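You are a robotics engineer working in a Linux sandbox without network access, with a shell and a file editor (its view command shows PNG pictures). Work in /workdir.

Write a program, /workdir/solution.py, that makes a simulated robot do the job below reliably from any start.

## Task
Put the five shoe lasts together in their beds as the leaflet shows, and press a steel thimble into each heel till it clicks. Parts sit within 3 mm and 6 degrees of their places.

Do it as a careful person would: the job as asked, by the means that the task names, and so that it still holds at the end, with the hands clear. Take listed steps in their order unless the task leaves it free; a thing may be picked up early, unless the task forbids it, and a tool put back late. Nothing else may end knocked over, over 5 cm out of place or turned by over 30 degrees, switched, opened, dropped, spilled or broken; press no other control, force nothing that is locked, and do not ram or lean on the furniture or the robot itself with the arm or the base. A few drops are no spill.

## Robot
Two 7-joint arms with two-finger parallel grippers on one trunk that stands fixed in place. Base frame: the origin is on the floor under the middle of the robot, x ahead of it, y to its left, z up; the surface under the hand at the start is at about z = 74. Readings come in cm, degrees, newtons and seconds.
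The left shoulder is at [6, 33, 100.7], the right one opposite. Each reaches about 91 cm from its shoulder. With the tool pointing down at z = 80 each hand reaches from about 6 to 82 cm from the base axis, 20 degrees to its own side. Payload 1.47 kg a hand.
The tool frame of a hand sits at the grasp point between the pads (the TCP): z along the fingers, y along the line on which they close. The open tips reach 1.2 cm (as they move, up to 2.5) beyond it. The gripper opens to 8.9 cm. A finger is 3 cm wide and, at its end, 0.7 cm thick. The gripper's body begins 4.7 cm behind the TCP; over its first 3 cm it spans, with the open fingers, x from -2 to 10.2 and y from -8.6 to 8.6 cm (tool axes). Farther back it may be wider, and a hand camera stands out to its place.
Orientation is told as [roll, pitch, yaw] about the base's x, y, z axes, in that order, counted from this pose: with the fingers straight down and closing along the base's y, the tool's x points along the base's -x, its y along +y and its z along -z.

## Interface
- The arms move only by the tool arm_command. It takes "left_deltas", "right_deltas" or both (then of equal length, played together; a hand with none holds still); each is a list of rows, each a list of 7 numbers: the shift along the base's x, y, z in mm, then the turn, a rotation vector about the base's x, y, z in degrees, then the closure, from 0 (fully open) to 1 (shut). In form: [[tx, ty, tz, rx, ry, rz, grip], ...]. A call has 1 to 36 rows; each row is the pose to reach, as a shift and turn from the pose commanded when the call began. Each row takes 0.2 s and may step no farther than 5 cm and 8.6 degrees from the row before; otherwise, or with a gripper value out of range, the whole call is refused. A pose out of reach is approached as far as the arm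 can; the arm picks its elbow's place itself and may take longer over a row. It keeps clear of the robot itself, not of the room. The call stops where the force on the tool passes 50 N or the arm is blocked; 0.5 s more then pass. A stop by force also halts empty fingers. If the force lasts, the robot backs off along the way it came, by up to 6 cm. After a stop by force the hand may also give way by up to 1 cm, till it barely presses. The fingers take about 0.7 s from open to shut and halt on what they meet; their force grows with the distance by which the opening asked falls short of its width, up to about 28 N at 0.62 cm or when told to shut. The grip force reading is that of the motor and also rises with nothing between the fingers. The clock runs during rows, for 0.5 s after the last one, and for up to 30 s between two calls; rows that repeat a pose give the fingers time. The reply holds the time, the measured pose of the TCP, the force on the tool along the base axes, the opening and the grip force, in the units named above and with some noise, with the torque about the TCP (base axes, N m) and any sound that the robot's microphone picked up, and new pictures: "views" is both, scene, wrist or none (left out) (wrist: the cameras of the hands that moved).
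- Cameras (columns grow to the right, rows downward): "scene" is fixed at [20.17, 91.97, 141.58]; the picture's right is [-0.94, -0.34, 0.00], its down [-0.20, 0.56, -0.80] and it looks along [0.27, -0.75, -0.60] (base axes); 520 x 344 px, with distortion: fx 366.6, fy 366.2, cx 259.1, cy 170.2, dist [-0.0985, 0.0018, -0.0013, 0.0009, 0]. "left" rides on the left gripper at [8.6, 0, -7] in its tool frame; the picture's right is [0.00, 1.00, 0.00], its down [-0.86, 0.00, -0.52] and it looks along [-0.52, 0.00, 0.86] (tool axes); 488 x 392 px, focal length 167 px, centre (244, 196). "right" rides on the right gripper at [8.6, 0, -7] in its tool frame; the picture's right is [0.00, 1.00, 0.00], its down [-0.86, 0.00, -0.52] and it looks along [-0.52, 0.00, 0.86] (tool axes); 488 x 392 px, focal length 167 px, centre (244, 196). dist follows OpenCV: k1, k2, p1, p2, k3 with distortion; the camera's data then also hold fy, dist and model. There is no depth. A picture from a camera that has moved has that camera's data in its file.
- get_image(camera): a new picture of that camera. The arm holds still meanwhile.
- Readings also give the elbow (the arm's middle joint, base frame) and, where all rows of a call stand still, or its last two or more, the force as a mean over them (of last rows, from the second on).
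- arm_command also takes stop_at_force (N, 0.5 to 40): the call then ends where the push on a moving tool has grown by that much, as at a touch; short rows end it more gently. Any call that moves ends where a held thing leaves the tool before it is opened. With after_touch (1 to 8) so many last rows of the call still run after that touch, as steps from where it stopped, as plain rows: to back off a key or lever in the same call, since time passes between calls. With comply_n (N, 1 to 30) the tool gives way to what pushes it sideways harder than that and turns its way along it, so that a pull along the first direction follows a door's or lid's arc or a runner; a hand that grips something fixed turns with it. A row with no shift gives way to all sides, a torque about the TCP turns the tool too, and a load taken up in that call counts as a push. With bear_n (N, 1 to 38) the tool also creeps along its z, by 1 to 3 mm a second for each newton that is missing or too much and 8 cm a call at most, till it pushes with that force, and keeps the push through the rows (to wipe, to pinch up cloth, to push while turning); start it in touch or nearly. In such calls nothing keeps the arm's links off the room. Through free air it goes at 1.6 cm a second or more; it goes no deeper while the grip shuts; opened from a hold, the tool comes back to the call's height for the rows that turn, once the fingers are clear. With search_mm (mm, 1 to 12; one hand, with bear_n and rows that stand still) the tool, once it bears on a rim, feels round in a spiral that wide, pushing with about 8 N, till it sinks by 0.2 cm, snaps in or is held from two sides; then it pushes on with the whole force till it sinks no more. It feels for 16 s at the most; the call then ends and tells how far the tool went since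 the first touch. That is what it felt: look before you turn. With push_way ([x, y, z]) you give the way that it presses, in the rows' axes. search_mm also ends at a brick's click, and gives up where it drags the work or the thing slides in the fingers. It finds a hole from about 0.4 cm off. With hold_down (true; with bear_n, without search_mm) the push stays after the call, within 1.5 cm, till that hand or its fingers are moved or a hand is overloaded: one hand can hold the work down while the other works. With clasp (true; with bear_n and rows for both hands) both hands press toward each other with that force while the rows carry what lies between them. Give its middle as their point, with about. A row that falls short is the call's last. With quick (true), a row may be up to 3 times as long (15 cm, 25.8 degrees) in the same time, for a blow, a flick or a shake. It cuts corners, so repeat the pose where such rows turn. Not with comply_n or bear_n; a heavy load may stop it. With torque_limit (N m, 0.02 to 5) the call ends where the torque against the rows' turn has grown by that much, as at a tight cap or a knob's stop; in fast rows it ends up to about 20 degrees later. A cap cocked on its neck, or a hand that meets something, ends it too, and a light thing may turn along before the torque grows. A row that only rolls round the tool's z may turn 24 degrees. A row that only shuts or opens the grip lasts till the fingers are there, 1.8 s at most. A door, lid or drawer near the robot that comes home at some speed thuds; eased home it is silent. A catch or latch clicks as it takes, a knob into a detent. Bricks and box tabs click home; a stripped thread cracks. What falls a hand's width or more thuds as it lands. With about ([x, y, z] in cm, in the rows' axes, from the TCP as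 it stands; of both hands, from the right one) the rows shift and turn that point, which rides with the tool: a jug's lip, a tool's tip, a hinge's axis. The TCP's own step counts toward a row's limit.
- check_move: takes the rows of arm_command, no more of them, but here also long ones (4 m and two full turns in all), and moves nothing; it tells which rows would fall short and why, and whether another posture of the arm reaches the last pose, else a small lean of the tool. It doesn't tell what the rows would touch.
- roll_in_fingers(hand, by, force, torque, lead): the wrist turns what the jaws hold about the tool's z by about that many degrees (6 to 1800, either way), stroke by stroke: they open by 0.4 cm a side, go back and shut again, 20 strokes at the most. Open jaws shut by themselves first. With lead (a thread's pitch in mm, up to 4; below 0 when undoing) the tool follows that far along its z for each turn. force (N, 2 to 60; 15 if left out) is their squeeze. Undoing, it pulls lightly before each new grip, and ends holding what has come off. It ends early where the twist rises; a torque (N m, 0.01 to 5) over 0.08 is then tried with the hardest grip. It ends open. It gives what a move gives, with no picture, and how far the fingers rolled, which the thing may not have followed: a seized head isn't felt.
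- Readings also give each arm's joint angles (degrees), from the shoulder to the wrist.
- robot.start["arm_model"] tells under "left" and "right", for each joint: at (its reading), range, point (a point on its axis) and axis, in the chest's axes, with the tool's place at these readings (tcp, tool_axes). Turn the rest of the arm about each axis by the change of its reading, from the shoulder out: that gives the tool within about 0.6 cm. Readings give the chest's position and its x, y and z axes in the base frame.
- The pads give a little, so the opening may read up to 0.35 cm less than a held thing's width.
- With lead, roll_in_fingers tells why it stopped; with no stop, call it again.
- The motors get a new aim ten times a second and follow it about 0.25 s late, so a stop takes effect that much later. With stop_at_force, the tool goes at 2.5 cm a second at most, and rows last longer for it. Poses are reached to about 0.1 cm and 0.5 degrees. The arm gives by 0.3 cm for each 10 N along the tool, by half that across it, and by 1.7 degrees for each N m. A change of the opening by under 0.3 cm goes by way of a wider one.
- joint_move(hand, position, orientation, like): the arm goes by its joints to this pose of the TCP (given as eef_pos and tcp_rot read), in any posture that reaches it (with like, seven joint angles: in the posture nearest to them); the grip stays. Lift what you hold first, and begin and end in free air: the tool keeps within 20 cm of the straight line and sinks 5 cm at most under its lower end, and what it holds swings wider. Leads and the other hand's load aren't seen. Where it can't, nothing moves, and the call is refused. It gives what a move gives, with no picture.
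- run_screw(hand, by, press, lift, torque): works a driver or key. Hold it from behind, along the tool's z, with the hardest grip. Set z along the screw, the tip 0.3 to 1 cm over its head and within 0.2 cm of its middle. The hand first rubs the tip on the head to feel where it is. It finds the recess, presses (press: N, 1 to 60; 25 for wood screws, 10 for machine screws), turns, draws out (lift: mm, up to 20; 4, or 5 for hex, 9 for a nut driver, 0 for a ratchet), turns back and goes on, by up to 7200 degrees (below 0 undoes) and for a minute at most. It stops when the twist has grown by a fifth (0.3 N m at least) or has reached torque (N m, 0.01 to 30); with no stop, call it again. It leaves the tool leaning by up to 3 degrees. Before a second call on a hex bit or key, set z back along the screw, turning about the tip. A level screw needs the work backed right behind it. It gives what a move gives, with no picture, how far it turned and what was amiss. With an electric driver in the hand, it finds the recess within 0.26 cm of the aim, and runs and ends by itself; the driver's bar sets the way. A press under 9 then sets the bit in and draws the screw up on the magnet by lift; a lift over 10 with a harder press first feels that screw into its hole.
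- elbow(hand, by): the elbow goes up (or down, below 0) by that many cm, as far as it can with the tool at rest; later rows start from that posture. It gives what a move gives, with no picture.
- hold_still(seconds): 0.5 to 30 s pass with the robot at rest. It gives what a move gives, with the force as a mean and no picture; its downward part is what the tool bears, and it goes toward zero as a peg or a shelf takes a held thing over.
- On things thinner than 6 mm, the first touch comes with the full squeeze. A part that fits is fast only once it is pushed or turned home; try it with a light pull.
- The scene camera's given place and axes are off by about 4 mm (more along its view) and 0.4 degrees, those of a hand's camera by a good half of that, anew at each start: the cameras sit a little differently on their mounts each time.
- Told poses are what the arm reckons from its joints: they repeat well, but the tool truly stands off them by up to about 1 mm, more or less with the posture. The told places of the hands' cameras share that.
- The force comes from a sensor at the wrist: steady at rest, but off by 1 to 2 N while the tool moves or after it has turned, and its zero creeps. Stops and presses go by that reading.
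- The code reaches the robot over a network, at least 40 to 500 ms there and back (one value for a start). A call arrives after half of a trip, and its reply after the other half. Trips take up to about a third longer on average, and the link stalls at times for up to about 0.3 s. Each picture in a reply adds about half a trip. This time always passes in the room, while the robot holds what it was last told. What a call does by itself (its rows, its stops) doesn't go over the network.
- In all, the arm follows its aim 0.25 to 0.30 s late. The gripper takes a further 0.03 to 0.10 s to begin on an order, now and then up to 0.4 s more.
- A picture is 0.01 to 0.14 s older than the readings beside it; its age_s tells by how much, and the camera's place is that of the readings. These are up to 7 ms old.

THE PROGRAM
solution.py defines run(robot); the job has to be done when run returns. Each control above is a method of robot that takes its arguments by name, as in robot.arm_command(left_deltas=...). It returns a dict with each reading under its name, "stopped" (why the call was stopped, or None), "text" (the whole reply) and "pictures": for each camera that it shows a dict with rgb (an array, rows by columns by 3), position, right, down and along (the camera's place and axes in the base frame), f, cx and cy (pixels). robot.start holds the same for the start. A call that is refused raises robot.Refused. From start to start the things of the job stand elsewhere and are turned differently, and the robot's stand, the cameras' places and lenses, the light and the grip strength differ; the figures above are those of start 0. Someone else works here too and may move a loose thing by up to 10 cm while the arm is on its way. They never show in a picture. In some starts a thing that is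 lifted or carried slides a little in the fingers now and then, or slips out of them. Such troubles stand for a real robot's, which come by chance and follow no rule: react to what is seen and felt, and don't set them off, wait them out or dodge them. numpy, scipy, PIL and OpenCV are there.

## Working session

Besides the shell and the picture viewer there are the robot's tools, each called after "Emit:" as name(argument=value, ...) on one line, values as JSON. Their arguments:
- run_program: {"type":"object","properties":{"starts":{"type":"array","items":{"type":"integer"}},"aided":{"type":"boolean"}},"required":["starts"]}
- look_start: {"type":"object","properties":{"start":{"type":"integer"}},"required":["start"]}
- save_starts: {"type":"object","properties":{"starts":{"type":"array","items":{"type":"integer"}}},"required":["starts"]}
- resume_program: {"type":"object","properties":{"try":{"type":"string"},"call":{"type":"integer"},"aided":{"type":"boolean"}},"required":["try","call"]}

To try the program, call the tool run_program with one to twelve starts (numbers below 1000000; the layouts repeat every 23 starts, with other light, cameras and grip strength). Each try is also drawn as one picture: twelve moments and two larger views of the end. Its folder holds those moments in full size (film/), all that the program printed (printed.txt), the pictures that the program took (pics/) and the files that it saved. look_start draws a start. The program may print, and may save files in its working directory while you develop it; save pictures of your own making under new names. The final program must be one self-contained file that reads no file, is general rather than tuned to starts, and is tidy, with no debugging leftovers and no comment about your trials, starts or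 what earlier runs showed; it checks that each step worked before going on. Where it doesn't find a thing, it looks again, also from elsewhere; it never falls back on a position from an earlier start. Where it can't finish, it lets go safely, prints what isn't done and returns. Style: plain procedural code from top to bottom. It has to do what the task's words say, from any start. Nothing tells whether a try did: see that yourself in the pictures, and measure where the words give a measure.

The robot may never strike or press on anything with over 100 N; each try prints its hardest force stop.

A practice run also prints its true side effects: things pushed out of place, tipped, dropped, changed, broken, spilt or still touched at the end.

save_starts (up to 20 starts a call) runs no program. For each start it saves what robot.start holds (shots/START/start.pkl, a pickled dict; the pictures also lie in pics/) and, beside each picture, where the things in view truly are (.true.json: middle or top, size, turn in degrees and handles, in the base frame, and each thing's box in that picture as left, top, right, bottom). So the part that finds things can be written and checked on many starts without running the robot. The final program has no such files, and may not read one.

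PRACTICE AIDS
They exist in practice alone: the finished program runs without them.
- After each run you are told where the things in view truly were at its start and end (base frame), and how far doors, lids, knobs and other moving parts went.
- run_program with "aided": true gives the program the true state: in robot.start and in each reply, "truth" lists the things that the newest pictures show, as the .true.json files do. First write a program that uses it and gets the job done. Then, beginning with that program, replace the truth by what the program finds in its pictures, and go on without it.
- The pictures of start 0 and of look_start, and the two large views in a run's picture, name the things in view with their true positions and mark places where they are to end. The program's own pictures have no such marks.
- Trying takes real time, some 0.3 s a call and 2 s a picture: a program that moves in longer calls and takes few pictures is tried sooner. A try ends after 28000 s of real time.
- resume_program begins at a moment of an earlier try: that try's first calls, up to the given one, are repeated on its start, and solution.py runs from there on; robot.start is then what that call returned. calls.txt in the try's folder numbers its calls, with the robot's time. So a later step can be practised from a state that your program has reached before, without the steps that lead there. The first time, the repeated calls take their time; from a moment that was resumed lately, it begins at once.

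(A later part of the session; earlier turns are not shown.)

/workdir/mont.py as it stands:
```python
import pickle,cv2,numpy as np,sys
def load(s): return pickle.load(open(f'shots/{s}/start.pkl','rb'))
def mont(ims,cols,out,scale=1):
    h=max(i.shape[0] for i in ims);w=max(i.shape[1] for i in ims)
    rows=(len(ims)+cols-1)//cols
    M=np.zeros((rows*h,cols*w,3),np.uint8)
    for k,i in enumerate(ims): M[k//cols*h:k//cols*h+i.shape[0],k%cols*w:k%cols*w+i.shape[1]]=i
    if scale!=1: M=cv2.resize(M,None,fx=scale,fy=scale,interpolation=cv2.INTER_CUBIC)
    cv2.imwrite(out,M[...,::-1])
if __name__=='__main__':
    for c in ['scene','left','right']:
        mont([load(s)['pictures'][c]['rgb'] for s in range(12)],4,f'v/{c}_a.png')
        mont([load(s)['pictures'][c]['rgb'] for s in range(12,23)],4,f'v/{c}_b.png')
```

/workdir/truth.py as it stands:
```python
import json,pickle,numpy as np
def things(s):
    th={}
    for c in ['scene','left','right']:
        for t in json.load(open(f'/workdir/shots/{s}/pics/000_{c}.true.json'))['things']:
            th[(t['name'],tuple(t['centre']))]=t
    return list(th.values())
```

View /workdir/v/a.png

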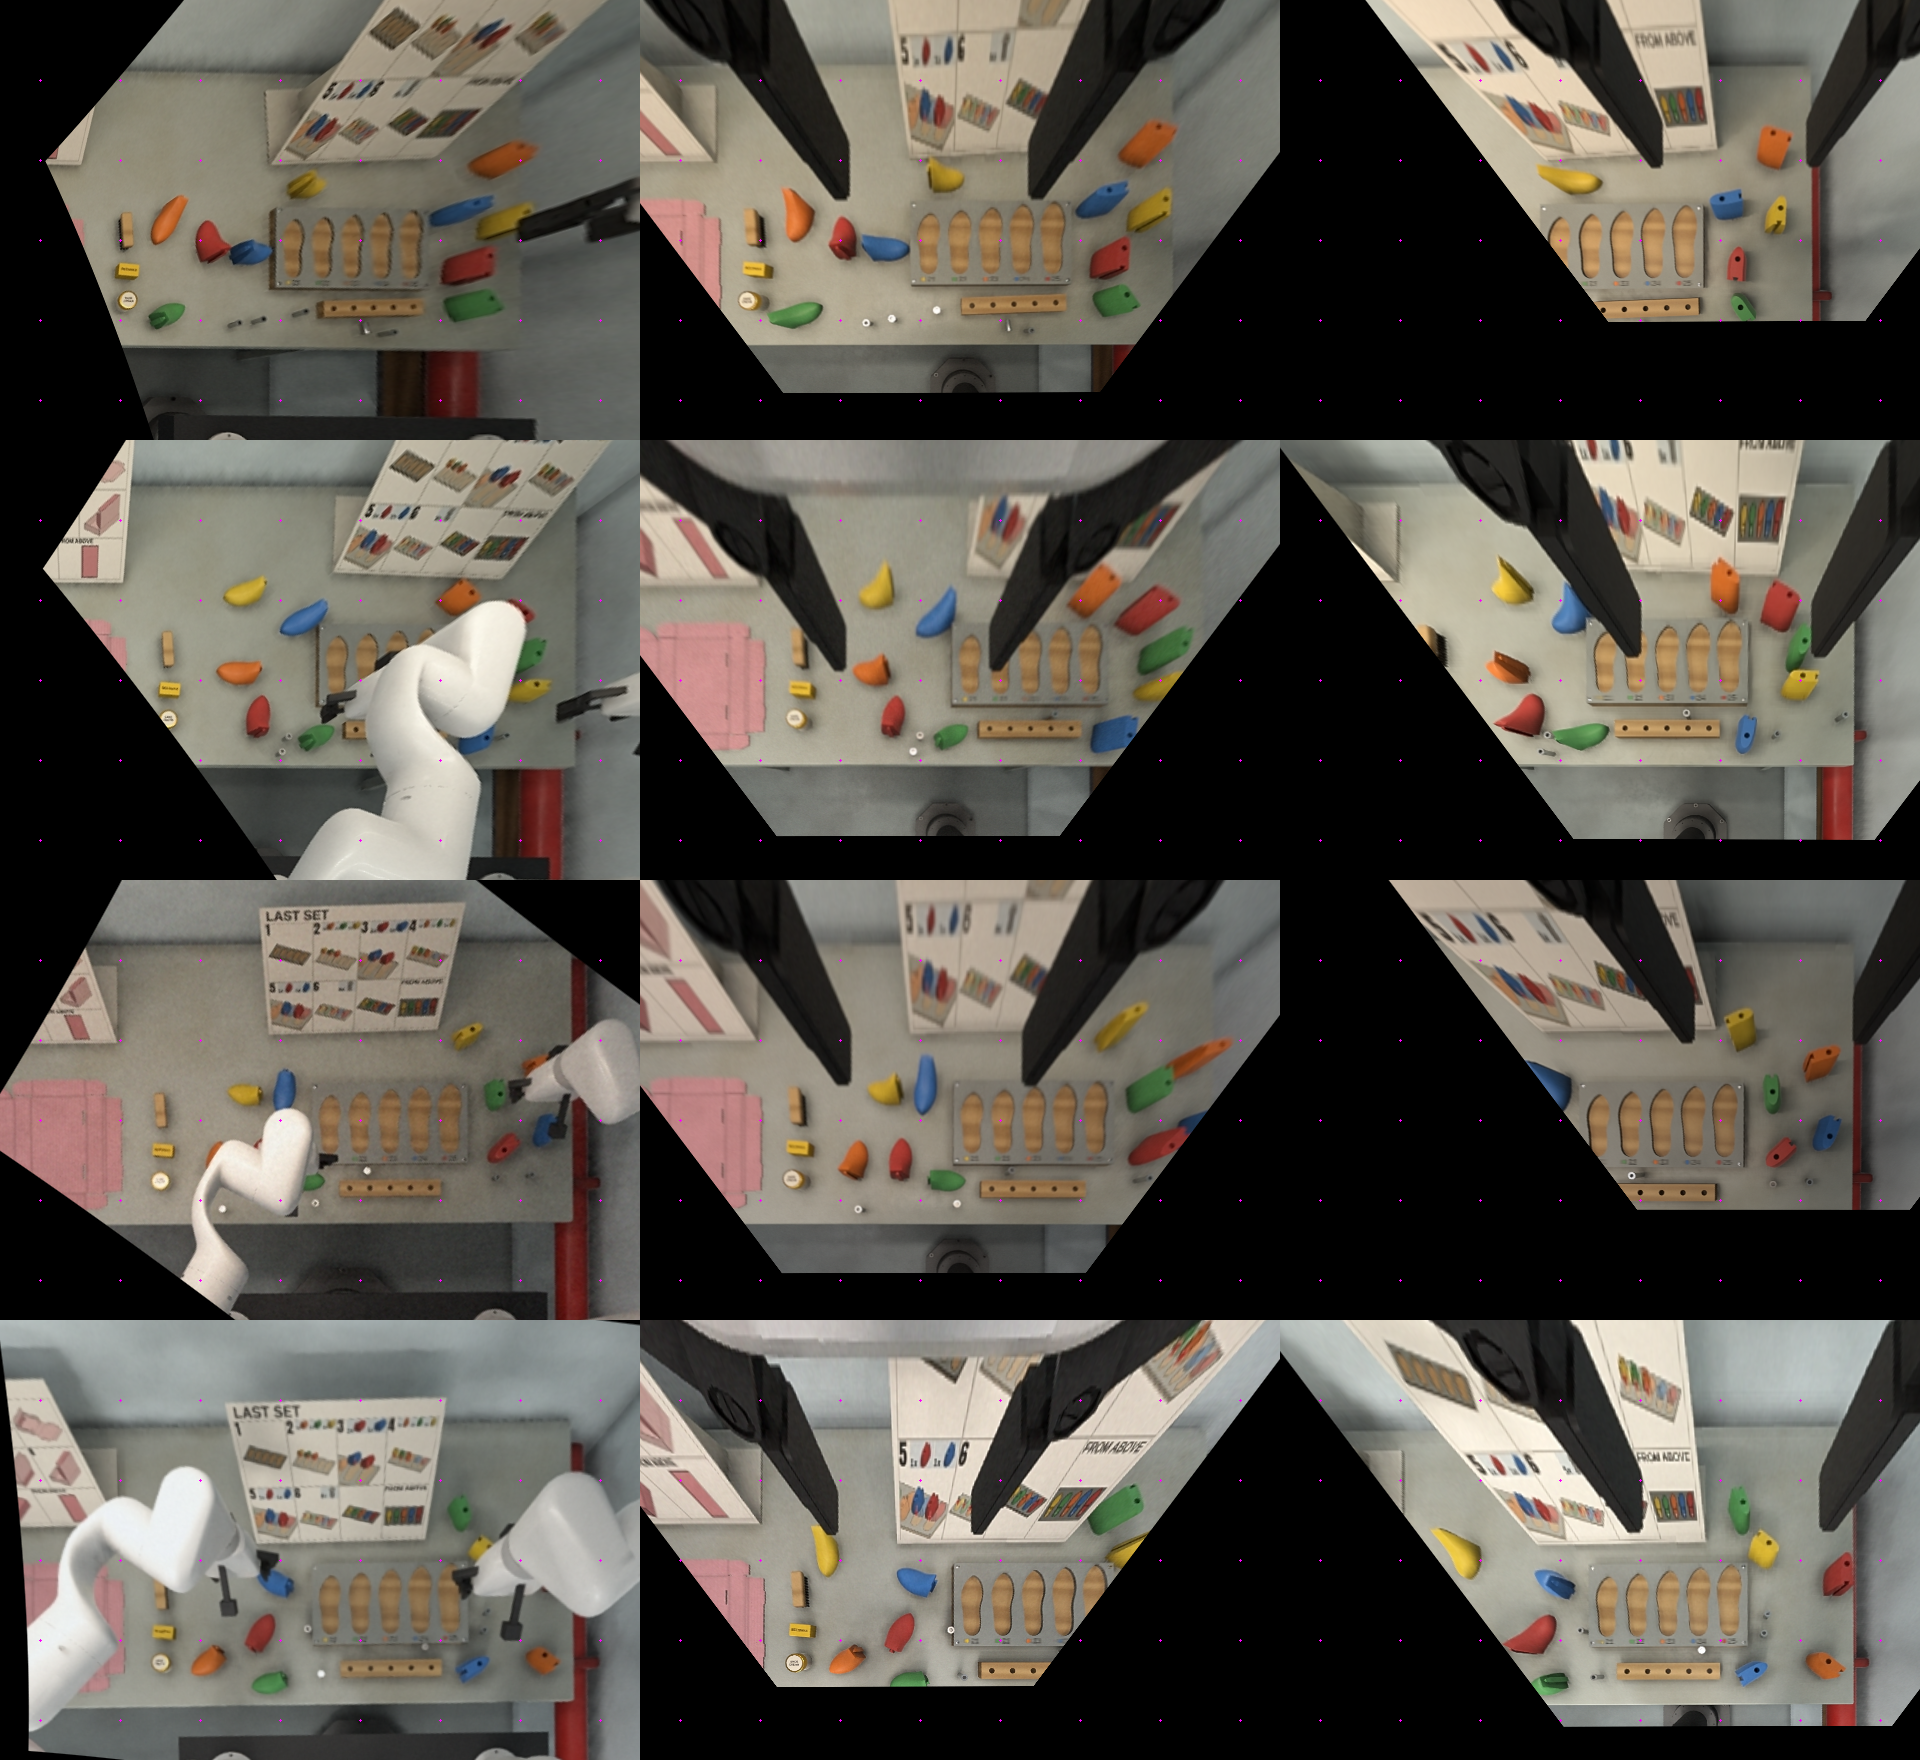

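```bash
cd /workdir; cat > devlib.py <<'E'
import numpy as np, cv2, pickle, time
from scipy.spatial.transform import Rotation as Rot
R0=np.diag([-1.,1.,-1.]); UP=np.array([0,0,1.])
SH={'left':np.array([6,33,100.7]),'right':np.array([6,-33,100.7])}
def rpy(r,p,y): return Rot.from_euler('xyz',[r,p,y],degrees=True).as_matrix()@R0
def unit(v): return v/np.maximum(np.linalg.norm(v,axis=-1,keepdims=True),1e-9)
def dot(a,b): return (a*b).sum(-1)
def perp(v,n): return v-dot(v,n)[...,None]*n
def posture(h,p,R):
    S=SH[h]; z=R[...,2]; P7=p-24.68*z
    e=unit(perp((P7-S)*[1,1,0],z))
    for _ in range(10):
        W=P7-7.6*e; D=np.linalg.norm(W-S,axis=-1); u=unit(W-S); v=unit(perp(UP+0*u,u))
        g=np.arccos(np.clip((D*D+35.1**2-29.77**2)/(2*D*35.1),-1,1)); b=g+np.radians(12.75)
        f=np.cos(b)[...,None]*u-np.sin(b)[...,None]*v
        e=unit(e+unit(perp(f,z)))
    roll=np.degrees(np.arctan2(dot(np.cross(e,R[...,0]),z),dot(e,R[...,0])))
    bend=np.degrees(np.arctan2(dot(f,e),dot(f,z)))
    E=W-35.1*(np.cos(g)[...,None]*u-np.sin(g)[...,None]*v)
    return D,roll,bend,E,W
def split(R):
    z=R[:,2]; ax=np.cross(-UP,z); t=unit(ax)*np.arctan2(np.linalg.norm(ax),-z[2])
    Y=Rot.from_rotvec(-t).as_matrix()@R@R0
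    return t,np.arctan2(Y[1,0],Y[0,0])
def path(h,p0,Ra,p1,Rb,step=4.,astep=8.):
    ta,ya=split(Ra); tb,yb=split(Rb); best=None
    dy=(yb-ya+np.pi)%(2*np.pi)-np.pi
    for d in (dy,dy-np.sign(dy)*2*np.pi):
        n=int(max(1,np.ceil(np.linalg.norm(p1-p0)/step),np.ceil(np.degrees(abs(d)+np.linalg.norm(tb-ta)*.7)/astep),np.ceil(np.degrees(abs(d)*.7+np.linalg.norm(tb-ta))/astep)))
        s=np.linspace(0,1,n+1)[:,None]
        P=p0+s*(p1-p0); R=(Rot.from_rotvec(ta+s*(tb-ta))*Rot.from_rotvec((ya+s*d)*UP)).as_matrix()@R0
        D,roll,bend,E,W=posture(h,P,R)
        if np.abs(np.diff(roll)).max()<90: break
    return P[1:],R[1:]
class Dev:
    def __init__(s,robot):
        s.r=robot; s.last=robot.start; s.cmd={}; s.grip={'left':0.,'right':0.}; s.shots=[]; s.log=[]; s.read=dict(robot.start)
        for h in ('left','right'): s.sync(h)
    def sync(s,h):
        s.cmd[h]=(np.array(s.read[h+'_eef_pos'],float),rpy(*s.read[h+'_tcp_rot']))
    def move(s,h,p=None,R=None,grip=None,step=4.0,astep=8.0,hold=0,**kw):
        p0,Ra=s.cmd[h]
        p=p0 if p is None else np.array(p,float); R=Ra if R is None else R
        if grip is not None: s.grip[h]=grip
        P,Rs=path(h,p0,Ra,p,R,step,astep); P=list(P)+[P[-1]]*hold; Rs=list(Rs)+[Rs[-1]]*hold
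        for k in range(0,len(P),36):
            p0,Ra=s.cmd[h]
            rows=[[*((a-p0)*10),*Rot.from_matrix(b@Ra.T).as_rotvec(degrees=True),s.grip[h]] for a,b in zip(P[k:k+36],Rs[k:k+36])]
            s.last=s.r.arm_command(**{h+'_deltas':[[float(x) for x in r] for r in rows]},**kw); s.read.update(s.last)
            s.cmd[h]=(P[k:k+36][-1],Rs[k:k+36][-1])
            s.log.append((h,s.cmd[h],{k:v for k,v in s.last.items() if k not in('pictures','truth')}))
            if s.last['stopped']:
                print('STOP',s.last['stopped']); s.sync(h); return s.last
        e=np.array(s.last[h+'_eef_pos'])-p
        if np.linalg.norm(e)>0.3: print('short',h,p,e,s.last['text'][:200]); s.sync(h)
        return s.last
    def shot(s,c,tag=''):
        r=s.r.get_image(camera=c); p=dict(r['pictures'][c]); p['tag']=tag; p['cam']=c; p['truth']=r.get('truth')
        p['read']={k:v for k,v in s.read.items() if k not in('pictures','truth','text','arm_model')}
        s.shots.append(p); return p
    def save(s): pickle.dump(s.shots,open('shots.pkl','wb')); pickle.dump(s.log,open('log.pkl','wb'))
E
cat > body.py <<'E'
def view(d,h,c,yaw,el,dist,tag,edge):
    pitch=min(0,el-65) if el<80 else 10
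    R=rpy(0,pitch,yaw); a=np.radians(yaw); e=np.radians(el)
    cam=np.array(c)-dist*np.array([np.cos(a)*np.cos(e),np.sin(a)*np.cos(e),-np.sin(e)])
    p=cam-R@np.array([8.6,0,-7])
    D,roll,bend,E,W=posture(h,p,R)
    P7=p-25*R[:,2]
    if D>62.5 or abs(roll)>168 or bend<15 or bend>150 or min(cam[1]-2,p[1]-9,W[1]-6,P7[1]-6)<edge-4 or max(cam[0],p[0]+5)>82: return
    d.move(h,p,R,hold=2); d.shot(h,tag)
def run(robot):
    d=Dev(robot)
    T=robot.start['truth']
    b=[t for t in T if 'block' in t['name']][0]['centre']; edge=b[1]-46
    for h,kind,sg in (('left','forepart',1),('right','heel',-1)):
        o='right' if h=='left' else 'left'
        d.move(o,[36,-sg*30,100],rpy(0,0,-sg*20))
        for yaw in (20,90,180,270):
            for dy in (-8,8):
                view(d,h,[b[0]+16,b[1]+dy,75.5],sg*yaw,85,18,'plate',edge)
        for t in T:
            if kind not in t['name']: continue
            c=np.array(t['centre']); 
            if np.linalg.norm((c-SH[h])[:2])>58: continue
            az=np.degrees(np.arctan2(*(c-SH[h])[1::-1]))
            for k in range(7): view(d,h,c,az+sg*(25+k*50),(85,60)[k%2],14.5,t['name'],edge)
            for k in range(9,-1,-1): view(d,h,c,az+sg*(20+k*35),(40,23)[k%2],(14,17)[k%2],t['name'],edge)
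            d.move(h,d.cmd[h][0]+[0,0,5],rpy(0,0,az+sg*20))
    d.save()
E
cat devlib.py body.py > solution.py
```

```text
(no output)
```

Emit:
run_program(starts=[2,1], aided=true)

```text
start 2: the program ran to its end; ended at 254 s after 167 calls; force stops 0; side effects: none; picture: runs/005_start2/film.png
truly, at the start (base frame, cm): yellow last forepart middle [66.8, 37.2, 76.7], turned 124.0 degrees; yellow last heel middle [79.2, -5.2, 76.8], turned 139.0 degrees; green last forepart middle [50.8, 23.2, 76.7], turned -81.0 degrees; green last heel middle [70.4, -30.7, 76.8], turned 63.0 degrees; orange last forepart middle [55.5, 42.1, 76.7], turned -159.0 degrees; orange last heel middle [58.1, -28.3, 76.8], turned -8.0 degrees; blue last forepart middle [66.1, 24.2, 76.7], turned -74.0 degrees; blue last heel middle [80.8, -32.8, 76.8], turned 123.0 degrees; red last forepart middle [41.6, 34.8, 76.7], turned 72.0 degrees; red last heel middle [55.8, -40.1, 76.8], turned 96.0 degrees; steel thimble middle [74.7, 10.5, 75.4], turned 57.0 degrees; steel thimble middle [49.1, 16.4, 75.4], turned 131.0 degrees; steel thimble middle [79.2, 14.6, 75.4], turned 11.0 degrees; steel thimble middle [41.9, 0.2, 75.4], turned -58.0 degrees; steel thimble middle [42.5, -20.5, 75.4], turned -106.0 degrees; thimble block middle [47.5, -2.0, 74.8], turned -90.0 degrees
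truly, at the end (base frame, cm): yellow last forepart middle [66.8, 37.2, 76.7], turned 124.0 degrees; yellow last heel middle [79.2, -5.2, 76.8], turned 139.0 degrees; green last forepart middle [50.8, 23.2, 76.7], turned -81.0 degrees; green last heel middle [70.4, -30.7, 76.8], turned 63.0 degrees; orange last forepart middle [55.5, 42.1, 76.7], turned -159.0 degrees; orange last heel middle [58.1, -28.3, 76.8], turned -8.0 degrees; blue last forepart middle [66.1, 24.2, 76.7], turned -74.0 degrees; blue last heel middle [80.8, -32.8, 76.8], turned 123.0 degrees; red last forepart middle [41.6, 34.8, 76.7], turned 72.0 degrees; red last heel middle [55.8, -40.1, 76.8], turned 96.0 degrees; steel thimble middle [74.7, 10.5, 75.4], turned 57.0 degrees; steel thimble middle [49.1, 16.4, 75.4], turned 131.0 degrees; steel thimble middle [79.2, 14.6, 75.4], turned 11.0 degrees; steel thimble middle [41.9, 0.2, 75.4], turned -58.0 degrees; steel thimble middle [42.5, -20.5, 75.4], turned -106.0 degrees; cream jar middle [49.5, 54.5, 75.5], turned -90.0 degrees

start 1: the program ran to its end; ended at 297 s after 179 calls; force stops 0; side effects: none; picture: runs/005_start1/film.png
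truly, at the start (base frame, cm): yellow last forepart middle [81.2, 30.9, 76.7], turned 11.0 degrees; yellow last heel middle [57.1, -37.5, 76.8], turned 174.0 degrees; green last forepart middle [46.1, 12.2, 76.7], turned -147.0 degrees; green last heel middle [64.9, -37.6, 76.8], turned -105.0 degrees; orange last forepart middle [61.7, 32.2, 76.7], turned -4.0 degrees; orange last heel middle [79.1, -21.1, 76.8], turned -44.0 degrees; blue last forepart middle [74.3, 16.5, 76.7], turned 30.0 degrees; blue last heel middle [45.1, -25.5, 76.8], turned -103.0 degrees; red last forepart middle [51.0, 26.7, 76.7], turned -95.0 degrees; red last heel middle [74.5, -33.5, 76.8], turned -33.0 degrees; steel thimble middle [50.5, -11.9, 75.4], turned 31.0 degrees; steel thimble middle [45.4, 20.1, 75.4], turned 58.0 degrees; steel thimble middle [41.6, 21.7, 75.4], turned 19.0 degrees; steel thimble middle [45.8, -32.9, 75.4], turned -152.0 degrees; steel thimble middle [50.2, -48.5, 75.4], turned 15.0 degrees; thimble block middle [47.5, -7.0, 74.8], turned -90.0 degrees
truly, at the end (base frame, cm): yellow last forepart middle [81.2, 30.9, 76.7], turned 11.0 degrees; yellow last heel middle [57.1, -37.5, 76.8], turned 174.0 degrees; green last forepart middle [46.1, 12.2, 76.7], turned -147.0 degrees; green last heel middle [64.9, -37.6, 76.8], turned -105.0 degrees; orange last forepart middle [61.7, 32.2, 76.7], turned -4.0 degrees; orange last heel middle [79.1, -21.1, 76.8], turned -44.0 degrees; blue last forepart middle [74.3, 16.5, 76.7], turned 30.0 degrees; blue last heel middle [45.1, -25.5, 76.8], turned -103.0 degrees; red last forepart middle [51.0, 26.7, 76.7], turned -95.0 degrees; red last heel middle [74.5, -33.5, 76.8], turned -33.0 degrees; steel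 thimble middle [50.5, -11.9, 75.4], turned 31.0 degrees; steel thimble middle [45.4, 20.1, 75.4], turned 58.0 degrees; steel thimble middle [41.6, 21.7, 75.4], turned 19.0 degrees; steel thimble middle [45.8, -32.9, 75.4], turned -152.0 degrees; steel thimble middle [50.2, -48.5, 75.4], turned 15.0 degrees; thimble block middle [47.5, -7.0, 74.8], turned -90.0 degrees
STOP stopped in row 3 (right hand): the arm was blocked (forearm on something outside); the commanded pose is now the measured one
STOP stopped in row 7 (right hand): the arm was blocked (forearm on something outside); the commanded pose is now the measured one
STOP stopped in row 5 (right hand): the arm was blocked; the commanded pose is now the measured one
```

```bash
cd /workdir; cat > swiv.py <<'E'
from devlib import *
import sys
np.set_printoptions(precision=1,suppress=True,linewidth=200)
L=pickle.load(open(sys.argv[1]+'/log.pkl','rb'))
for i,(h,(p,R),r) in enumerate(L):
    pm=np.array(r[h+'_eef_pos']);Rm=rpy(*r[h+'_tcp_rot'])
    D,roll,bend,E,W=posture(h,pm,Rm)
    if i%5==0 or r['stopped']: print(i,h[0],pm,(pm-p)*10,'%.1f'%np.degrees(Rot.from_matrix(R@Rm.T).magnitude()),'D%.0f roll%.0f bend%.0f'%(D,roll,bend),np.array(r[h+'_joint angles']).round(),E,r[h+'_elbow'],'STOP' if r['stopped'] else '')
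E
python3 swiv.py runs/005_start1; python3 - <<'E'
import pickle,cv2,sys
from mont import mont
import numpy as np
S=pickle.load(open('/workdir/runs/005_start2/shots.pkl','rb'))
from collections import Counter
print(Counter(s['tag'] for s in S))
from truth import things
T={t['name']:t for t in things(2)}
ims=[]
for s in S:
    if s['tag'] in('red last forepart','orange last heel'):
        d=np.array(T[s['tag']]['centre'])-s['position'];z=d@s['along'];u=s['f']*d@s['right']/z+244;v=s['f']*d@s['down']/z+196
        ims.append(cv2.getRectSubPix(s['rgb'],(140,140),(float(round(u))+.5,float(round(v))+.5))[::-1,::-1])
mont(ims,7,'v/a.png',2)
E
```

```text
0 r [ 36. -30. 100.] [-0.4 -0.4  0.1] 0.1 D33 roll-154 bend72 [  60.  -49.  -41.  141.  -30.   82. -124.] [ -6.4 -34.2 127.7] [-0.7, -51.8, 122.81] 
5 l [52.1 12.  82.7] [-0.   0.1 -0.2] 0.2 D48 roll162 bend57 [  29.   24.   -6.  109.    7.   57. -164.] [ 21.2  26.5 125.5] [20.81, 25.62, 125.5] 
10 l [45.4 10.4 83. ] [0.2 0.  0.2] 0.3 D38 roll-90 bend39 [ 49.   9. -21. 131.  13.  40.  86.] [ 14.4  28.5 128.9] [13.7, 26.99, 128.8] 
15 l [46.1 12.2 83. ] [ 0.4  0.2 -0.4] 0.3 D46 roll-32 bend66 [ 46.  24. -29. 112.  29.  70.  24.] [ 20.5  27.8 126.2] [18.98, 23.29, 125.69] 
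20 l [42.1 10.1 83.9] [ 0.3 -0.2 -0.1] 0.0 D33 roll50 bend44 [ 58.   3. -11. 143. -67.  44. -50.] [ 10.7  27.9 129.7] [10.4, 27.8, 129.7] 
25 l [59.8 32.4 83. ] [-0.  -0.3 -0.2] 0.2 D49 roll4 bend54 [ 52.  45. -63. 103.  43.  66. -32.] [ 23.4  32.7 124.8] [23.61, 18.2, 119.59] 
30 l [61.7 32.2 82.9] [-0.5  0.6 -0.5] 0.1 D45 roll-84 bend38 [ 54.  53. -75. 112.  83.  74.  65.] [ 21.8  34.4 125.9] [24.4, 16.5, 117.4] 
35 l [59.  28.5 83.8] [ 0.1  0.3 -0.6] 0.2 D42 roll58 bend44 [  84.   50.  -70.  128.   12.   22. -110.] [ 19.7  29.  126.8] [13.2, 10.1, 118.29] 
40 l [49.1 27.1 83. ] [-0.2  0.1 -0.4] 0.0 D39 roll5 bend46 [ 77.  26. -72. 128.  31.  53. -28.] [ 15.6  31.7 128.9] [14.1, 19.98, 126.2] 
45 l [51.  26.6 83. ] [ 0.1 -0.2 -0.1] 0.1 D35 roll-77 bend33 [ 78.  39. -84. 134.  77.  65.  59.] [ 14.4  32.8 129.2] [14.99, 15.61, 123.09] 
50 l [53.1 22.6 83.8] [ 0.5 -0.6 -0.4] 0.1 D54 roll30 bend89 [ 62.  50. -51.  91.   6.  84. -52.] [ 25.9  23.9 120.9] [21.02, 13.1, 117.01] 
55 r [ 68.8 -17.   85. ] [ 0.1 -0.4 -0.3] 0.1 D62 roll-149 bend78 [ 168.  -61. -130.   58.  -36.   84. -131.] [ 31.5 -27.4 115. ] [33.51, -34.68, 112.0] 
60 r [63.5 -9.3 85. ] [-0.2  0.2 -0. ] 0.1 D57 roll120 bend65 [ 172.  -52. -128.   77.  -48.   78.  139.] [ 26.5 -23.2 120. ] [31.4, -32.2, 116.32] 
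63 r [ 57.1 -38.7  83.3] [38.6 33.5  4.4] 47.1 D44 roll-97 bend42 [108. -57. -98. 114. -66.  71. -59.] [ 19.7 -34.3 127.1] [18.79, -55.2, 115.8] STOP
65 r [ 53.3 -32.9  82.9] [ 0.3 -0.2  0.1] 0.1 D38 roll64 bend33 [ 115.  -26. -110.  129.  -49.   45.   88.] [ 16.  -32.6 128.7] [16.69, -44.31, 126.1] 
70 r [ 57.  -37.3  83.1] [-0.3  1.7 -0.3] 42.2 D45 roll66 bend49 [ 108.  -42. -114.  116.  -24.   48.  102.] [ 20.6 -36.1 126.5] [17.2, -51.7, 120.98] STOP
75 r [ 54.9 -33.5  89. ] [ 0.4  0.9 -0.3] 0.2 D43 roll-156 bend52 [ 107.  -61.  -86.  115.  -62.   81. -114.] [ 15.7 -33.1 128.9] [18.59, -55.7, 115.41] 
78 r [ 44.7 -28.6  83.1] [20.4 23.4  2.1] 31.7 D31 roll-91 bend33 [ 94. -52. -85. 142. -63.  62. -45.] [  9.4 -32.6 130.3] [12.71, -55.6, 118.88] STOP
80 r [ 40.1 -22.2  82.8] [-0.2 -0.5 -0.2] 0.5 D27 roll68 bend30 [ 82. -20. -64. 153. -45.  39.  88.] [  6.1 -32.9 130.5] [9.57, -41.58, 129.01] 
85 r [ 46.4 -30.   84. ] [ 0.  -0.8 -0.3] 0.5 D41 roll36 bend69 [ 130.  -18. -142.  127.   29.   63.   43.] [ 18.1 -36.  127.7] [16.79, -40.91, 127.29] 
90 r [ 45.1 -25.6  83.1] [-0.4 -0.4  0.1] 0.2 D35 roll-54 bend48 [122. -27. -97. 136. -58.  66. -38.] [ 12.6 -30.4 129.6] [17.8, -41.8, 126.59] 
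Counter({'green last forepart': 16, 'red last forepart': 16, 'orange last forepart': 15, 'orange last heel': 14, 'plate': 10, 'red last heel': 9})
```

View /workdir/v/a.png

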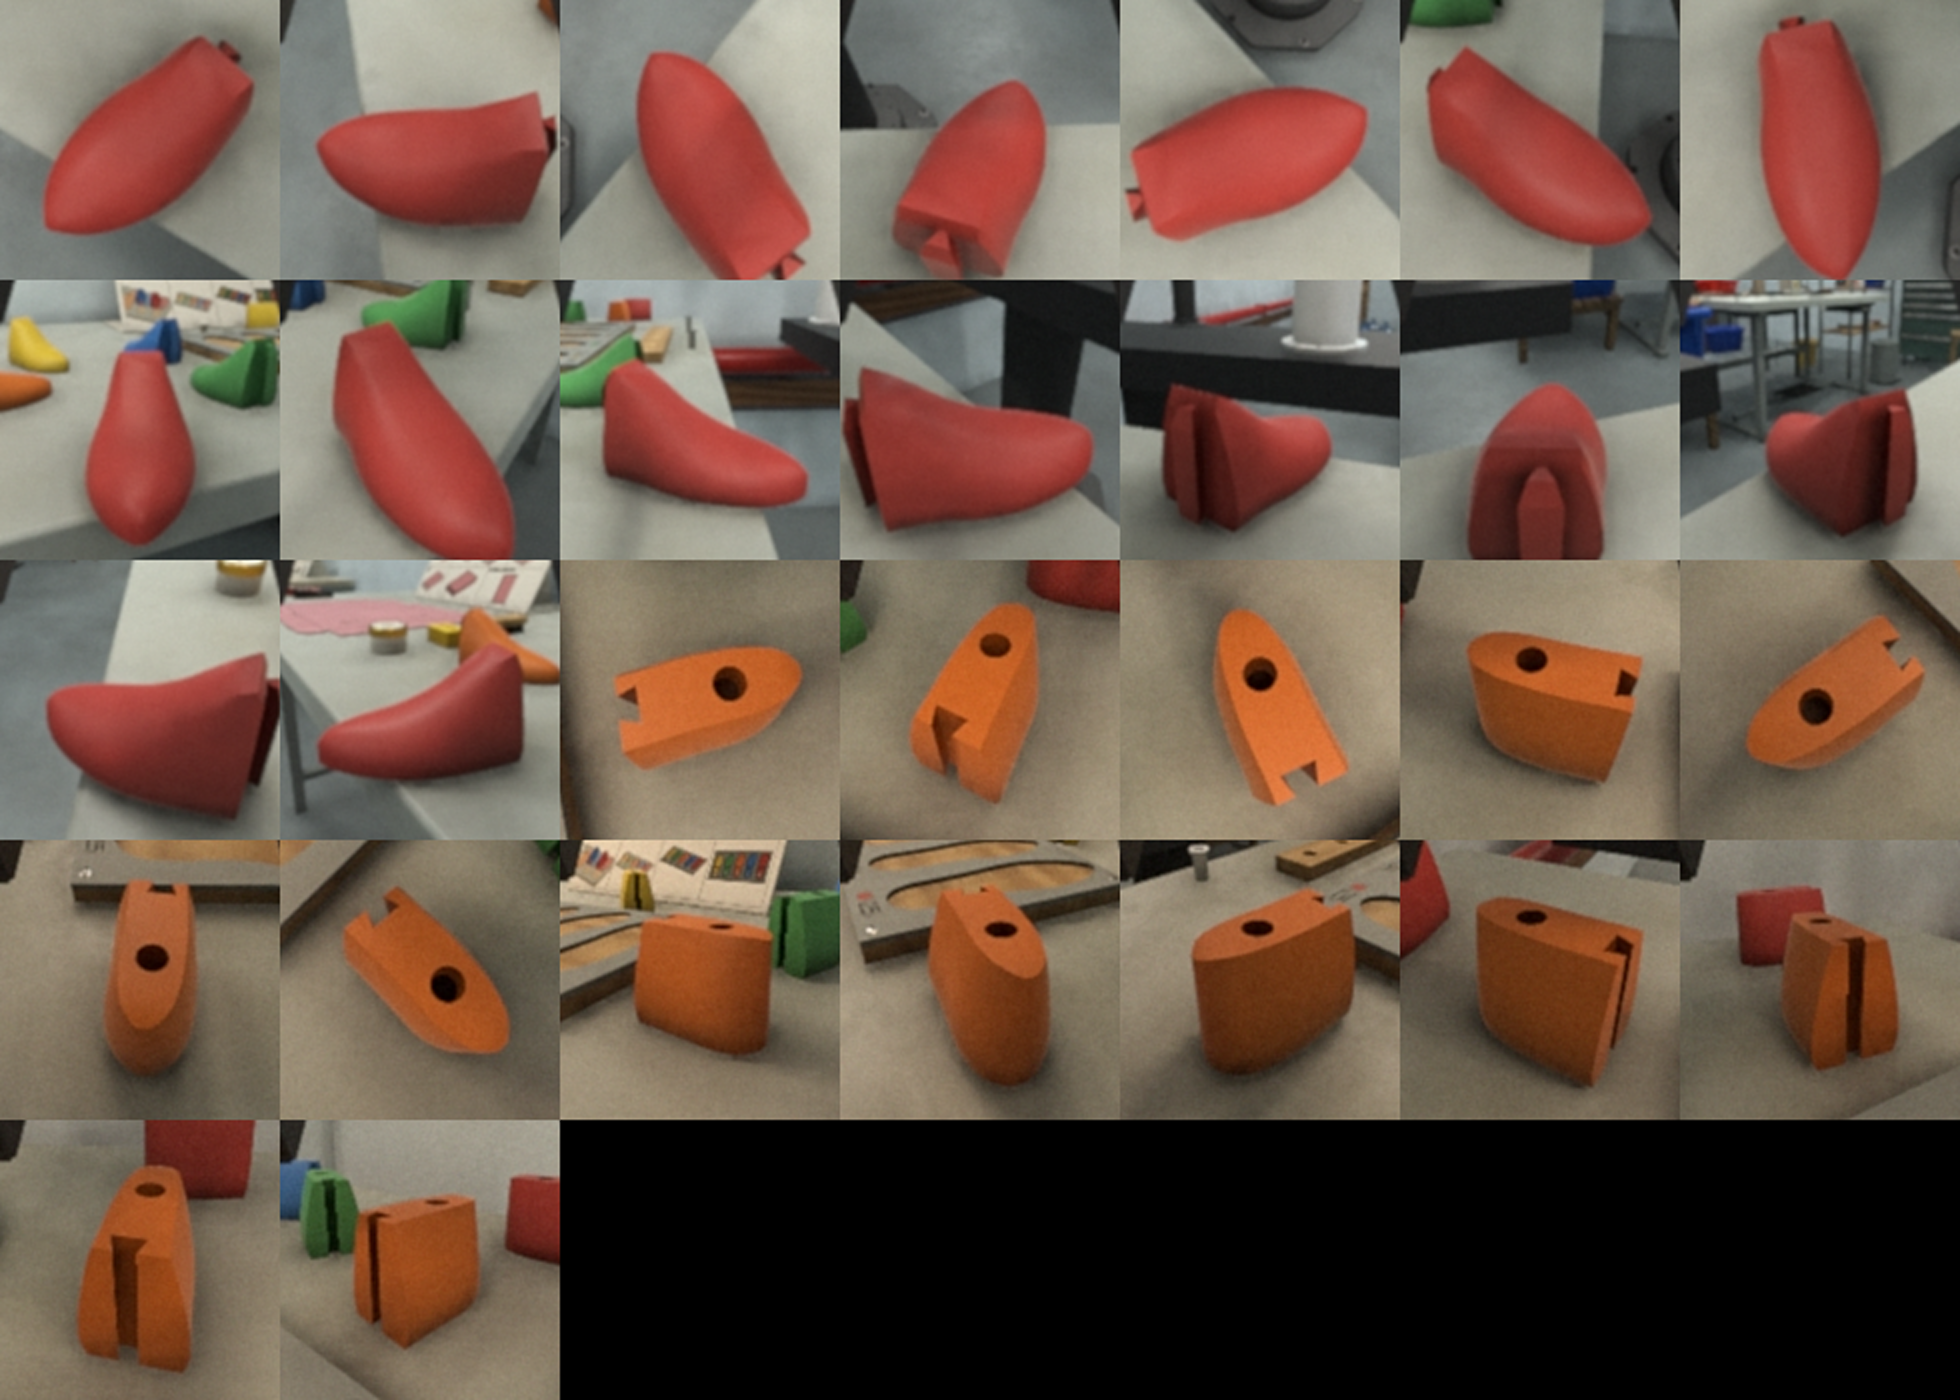

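```bash
cd /workdir; cat > plate0.py <<'E'
import pickle,cv2,numpy as np
from devlib import *
from mont import mont
from scipy.optimize import least_squares
from scipy.ndimage import map_coordinates
def cam(s,c):
    R=np.array([s['right'],s['down'],s['along']]).T
    U,_,V=np.linalg.svd(R);R=U@V
    return s['position']+R@c[:3],R@Rot.from_rotvec(c[3:6]/57.3).as_matrix()
def proj(s,c,X):
    p,R=cam(s,c);d=(X-p)@R
    return d[...,:2]/d[...,2:]*s['f']+[s['cx']-.5,s['cy']-.5]
if __name__=='__main__':
  for run,b in (('005_start2',(47.5,-2)),('005_start1',(47.5,-7))):
    S=[s for s in pickle.load(open(f'runs/{run}/shots.pkl','rb')) if s['tag']=='plate']
    print([(s['cam'],s['f'],s['cx'],s['cy']) for s in S[::4]])
    for s in S[::3]:
        h=s['cam'];R=rpy(*s['read'][h+'_tcp_rot']);print(h,(s['position']-s['read'][h+'_eef_pos'])@R,s['along']@R,s['right']@R)
    xs=b[0]+np.arange(28,4,-.05);ys=b[1]+np.arange(26,-16,-.05)
    X=np.stack([*np.meshgrid(xs,ys,indexing='ij'),np.full((len(xs),len(ys)),75.8)],-1)
    ims=[]
    for s in S:
        uv=proj(s,np.zeros(6),X).astype('f4');ims.append(cv2.remap(s['rgb'],uv,None,cv2.INTER_CUBIC))
  mont(ims[:1]+ims[3:4]+ims[5:6]+ims[8:9],2,'v/a.png')
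E
python3 plate0.py
```

```text
[('left', 167.4, 244.0, 196.0), ('left', 167.4, 244.0, 196.0), ('right', 167.4, 244.0, 196.0)]
left [ 8.49399683  0.01768251 -7.05742199] [-5.16038457e-01 -3.05027884e-04  8.56556629e-01] [-1.46437031e-03  1.00000085e+00 -3.83119156e-04]
left [ 8.54897188 -0.06516364 -7.05017259] [-5.16848856e-01 -2.20280676e-04  8.56130108e-01] [-7.31006716e-04  1.00000142e+00 -1.11640738e-04]
right [ 8.57361202e+00 -7.55952492e-03 -7.16000138e+00] [-5.16809698e-01  7.17075666e-04  8.56065162e-01] [ 1.66675948e-04  1.00000398e+00 -7.19628364e-04]
right [ 8.60949061e+00 -7.54993275e-03 -7.13337329e+00] [-5.17181812e-01  5.06178620e-04  8.55897481e-01] [-8.11399999e-04  1.00000351e+00 -1.13939080e-03]
[('left', 167.4, 244.0, 196.0), ('right', 167.4, 244.0, 196.0), ('right', 167.4, 244.0, 196.0)]
left [ 8.47403286e+00  3.23628085e-03 -6.97203389e+00] [-5.17846530e-01  3.14045881e-04  8.55447720e-01] [-3.02108045e-04  1.00000581e+00 -3.95691402e-04]
left [ 8.51237061 -0.05976585 -7.01584454] [-5.17658575e-01 -8.34348243e-04  8.55581418e-01] [-3.03681621e-04  1.00000478e+00  8.41496583e-04]
right [ 8.58168285  0.01752364 -7.14844824] [-5.17639486e-01 -1.06674528e-04  8.55612997e-01] [-1.71243939e-05  1.00000166e+00  7.94172636e-05]
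right [ 8.58374413e+00  2.61873932e-03 -7.13038077e+00] [-5.16881168e-01 -7.31808716e-04  8.56080704e-01] [-6.57560230e-04  1.00000057e+00  5.95818399e-04]
```

View /workdir/v/a.png

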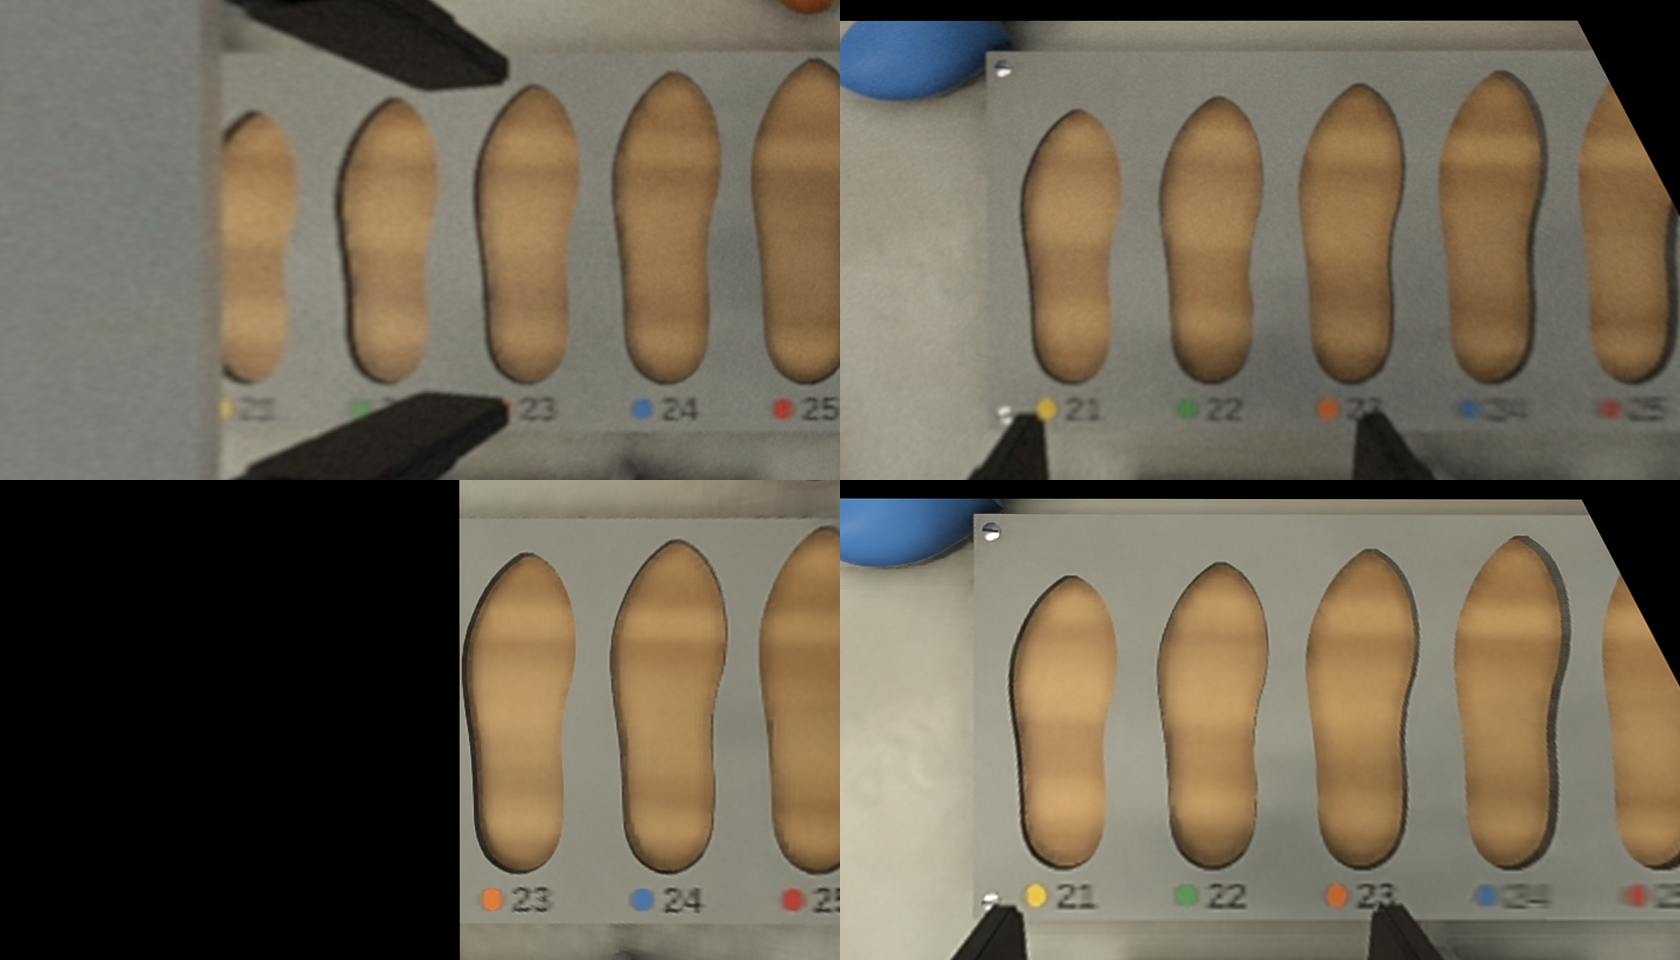

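```bash
cd /workdir; python3 - <<'E'
from plate0 import *
np.set_printoptions(precision=3,suppress=True,linewidth=200)
for run in ('005_start2','005_start1'):
    A=pickle.load(open(f'runs/{run}/shots.pkl','rb'))
    print([(s['cam'][0],s['position'][2],s['f'],s['rgb'].shape[1]) for s in A if s['tag']=='plate'], A[0].keys())
    for h in ('left','right'):
        S=[s for s in A if s['cam']==h]
        M=np.concatenate([np.c_[rpy(*s['read'][h+'_tcp_rot']),np.eye(3)] for s in S]);y=np.concatenate([s['position']-s['read'][h+'_eef_pos'] for s in S])
        x=np.linalg.lstsq(M,y,rcond=None)[0];print(h,x,(M@x-y).reshape(-1,3).std(0))
from mont import load
for s in range(23):
    P=load(s)['pictures'];print(s,[(P[c]['f'],P[c]['cx'],P[c]['cy'],P[c].get('dist')) for c in('left','right')],end='; ')
E
```

```text
[('l', np.float64(93.56), 167.4, 488), ('l', np.float64(93.53), 167.4, 488), ('l', np.float64(93.5), 167.4, 488), ('l', np.float64(93.48), 167.4, 488), ('l', np.float64(93.46), 167.4, 488), ('r', np.float64(93.57), 167.4, 488), ('r', np.float64(93.58), 167.4, 488), ('r', np.float64(93.53), 167.4, 488), ('r', np.float64(93.57), 167.4, 488), ('r', np.float64(93.54), 167.4, 488)] dict_keys(['position', 'right', 'down', 'along', 'f', 'cx', 'cy', 'age_s', 'rgb', 'tag', 'cam', 'truth', 'read'])
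left [ 8.568  0.001 -7.028 -0.013  0.053  0.03 ] [0.016 0.017 0.02 ]
right [ 8.568  0.007 -7.041  0.007 -0.01   0.102] [0.016 0.017 0.015]
[('l', np.float64(93.41), 167.4, 488), ('l', np.float64(93.42), 167.4, 488), ('l', np.float64(93.37), 167.4, 488), ('l', np.float64(93.44), 167.4, 488), ('r', np.float64(93.54), 167.4, 488), ('r', np.float64(93.53), 167.4, 488), ('r', np.float64(93.58), 167.4, 488), ('r', np.float64(93.58), 167.4, 488), ('r', np.float64(93.54), 167.4, 488), ('r', np.float64(93.54), 167.4, 488)] dict_keys(['position', 'right', 'down', 'along', 'f', 'cx', 'cy', 'age_s', 'rgb', 'tag', 'cam', 'truth', 'read'])
left [ 8.528 -0.009 -6.966 -0.033  0.054  0.037] [0.017 0.013 0.015]
right [ 8.566  0.005 -7.029  0.007 -0.011  0.121] [0.018 0.033 0.02 ]
0 [(167.4, 244.0, 196.0, None), (167.4, 244.0, 196.0, None)]; 1 [(167.4, 244.0, 196.0, None), (167.4, 244.0, 196.0, None)]; 2 [(167.4, 244.0, 196.0, None), (167.4, 244.0, 196.0, None)]; 3 [(167.4, 244.0, 196.0, None), (167.4, 244.0, 196.0, None)]; 4 [(167.4, 244.0, 196.0, None), (167.4, 244.0, 196.0, None)]; 5 [(167.4, 244.0, 196.0, None), (167.4, 244.0, 196.0, None)]; 6 [(167.4, 244.0, 196.0, None), (167.4, 244.0, 196.0, None)]; 7 [(167.4, 244.0, 196.0, None), (167.4, 244.0, 196.0, None)]; 8 [(167.4, 244.0, 196.0, None), (167.4, 244.0, 196.0, None)]; 9 [(167.4, 244.0, 196.0, None), (167.4, 244.0, 196.0, None)]; 10 [(167.4, 244.0, 196.0, None), (167.4, 244.0, 196.0, None)]; 11 [(167.4, 244.0, 196.0, None), (167.4, 244.0, 196.0, None)]; 12 [(167.4, 244.0, 196.0, None), (167.4, 244.0, 196.0, None)]; 13 [(167.4, 244.0, 196.0, None), (167.4, 244.0, 196.0, None)]; 14 [(167.4, 244.0, 196.0, None), (167.4, 244.0, 196.0, None)]; 15 [(167.4, 244.0, 196.0, None), (167.4, 244.0, 196.0, None)]; 16 [(167.4, 244.0, 196.0, None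), (167.4, 244.0, 196.0, None)]; 17 [(167.4, 244.0, 196.0, None), (167.4, 244.0, 196.0, None)]; 18 [(167.4, 244.0, 196.0, None), (167.4, 244.0, 196.0, None)]; 19 [(167.4, 244.0, 196.0, None), (167.4, 244.0, 196.0, None)]; 20 [(167.4, 244.0, 196.0, None), (167.4, 244.0, 196.0, None)]; 21 [(167.4, 244.0, 196.0, None), (167.4, 244.0, 196.0, None)]; 22 [(167.4, 244.0, 196.0, None), (167.4, 244.0, 196.0, None)]; 
```

```bash
cd /workdir; cat > ba.py <<'E'
import pickle,cv2,numpy as np
from devlib import *
from mont import mont
from scipy.optimize import least_squares
from scipy.ndimage import map_coordinates,gaussian_filter1d
np.set_printoptions(precision=3,suppress=True,linewidth=200)
NC=14
def prep(s):
    R=np.array([s['right'],s['down'],s['along']]).T
    U,_,V=np.linalg.svd(R);s['R']=U@V
    im=s['rgb'].astype('f4'); a=im[:300].reshape(-1,3); a=a[a.sum(1)>200]
    w=np.median(a/a.mean(1,keepdims=True),0)
    for _ in range(3):
        c=a/a.mean(1,keepdims=True);w=np.median(c[np.abs(c-w).max(1)<.06],0)
    s['im']=im/w.astype('f4')
def cam(s,c):
    return s['position']+s['R']@c[:3]+c[8:11],s['R']@cv2.Rodrigues(c[3:6]/57.3)[0]
def proj(s,c,X):
    p,R=cam(s,c);d=(X-p)@R;x=d[...,:2]/np.maximum(d[...,2:],.5)
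    r=np.minimum((x*x).sum(-1,keepdims=True),5)
    return x*(1+c[7]/100*r)*s['f']*(1+c[6]/100)*[1,1+c[13]/100]+[s['cx']-.5+c[11],s['cy']-.5+c[12]]
def edges(ch,uv,n,rng):
    t=np.arange(-rng-2,rng+2.01,.25)
    q=(uv[:,None]+t[None,:,None]*n[:,None]).astype('f4')
    pr=cv2.remap(ch,q,None,cv2.INTER_LINEAR,borderValue=np.nan)
    g=-gaussian_filter1d(pr,3,axis=1,order=1,mode='nearest')
    ok=np.isfinite(g).all(1);g=np.nan_to_num(g)
    k=g[:,8:-8].argmax(1)+8;i=np.arange(len(k))
    a,b,c=g[i,k-1],g[i,k],g[i,k+1]
    off=t[k]+.25*np.clip((a-c)/(2*(a-2*b+c)-1e-9),-1,1)
    return uv+off[:,None]*n,np.nan_to_num(pr[i,k-8]),np.nan_to_num(pr[i,k+8]),ok&(b>=a)&(b>=c)
def nrm(P):
    t=unit(np.roll(P,-1,-2)-np.roll(P,1,-2));return np.stack([t[...,1],-t[...,0]],-1)
if __name__=='__main__':
  D=[]
  for run,b in (('005_start2',(47.5,-2)),('005_start1',(47.5,-7)),('004_start0',(42.5,-2))):
    S=[s for s in pickle.load(open(f'runs/{run}/shots.pkl','rb')) if s['tag']=='plate']
    for s in S: prep(s)
    D.append((S,b))
  S,b=D[1];s=S[8]
  xs=np.arange(4,28,.05);ys=np.arange(-16,26,.05)
  X=np.stack([*np.meshgrid(b[0]+xs,b[1]+ys),np.full((len(ys),len(xs)),75.8)],-1)
  im=cv2.remap(s['im'],proj(s,np.zeros(NC),X).astype('f4'),None,1)
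  cs=cv2.findContours(((im[...,0]-im[...,2])>25).astype('u1'),0,1)[0]
  cs=[c[:,0]*.05+[4,-16] for c in cs if len(c)>300];print([c.mean(0) for c in cs])
  c=min(cs,key=lambda c:abs(c[:,1].mean()))
  if cv2.contourArea(c.astype('f4'),True)<0:c=c[::-1]
  c=gaussian_filter1d(np.roll(c,-c[:,0].argmin(),0),3,axis=0,mode='wrap')
  l=np.r_[0,np.cumsum(np.linalg.norm(np.diff(c,axis=0),axis=1))];u=np.linspace(0,l[-1],49)[:-1]
  P0=np.c_[np.interp(u,l,c[:,0]),np.interp(u,l,c[:,1])];print(P0.min(0),P0.max(0))
  pickle.dump((D,P0),open('plate_init.pkl','wb'))
  ims=[]
  for S,b in D[:2]:
    for s in S[::2]:
      X=np.stack([*np.meshgrid(b[0]+np.arange(28,4,-.1),b[1]+np.arange(22,-22,-.1),indexing='ij'),np.full((240,440),75.8)],-1)
      ims.append(cv2.remap(s['rgb'],proj(s,np.zeros(NC),X).astype('f4'),None,1))
  mont(ims,3,'v/a.png')
E
python3 ba.py
```

```text
[array([15.787, 14.739]), array([16.182,  7.33 ]), array([16.452, -0.033]), array([16.739, -7.4  ]), array([ 15.681, -14.028])]
[ 8.854 -2.7  ] [24.334  2.7  ]
```

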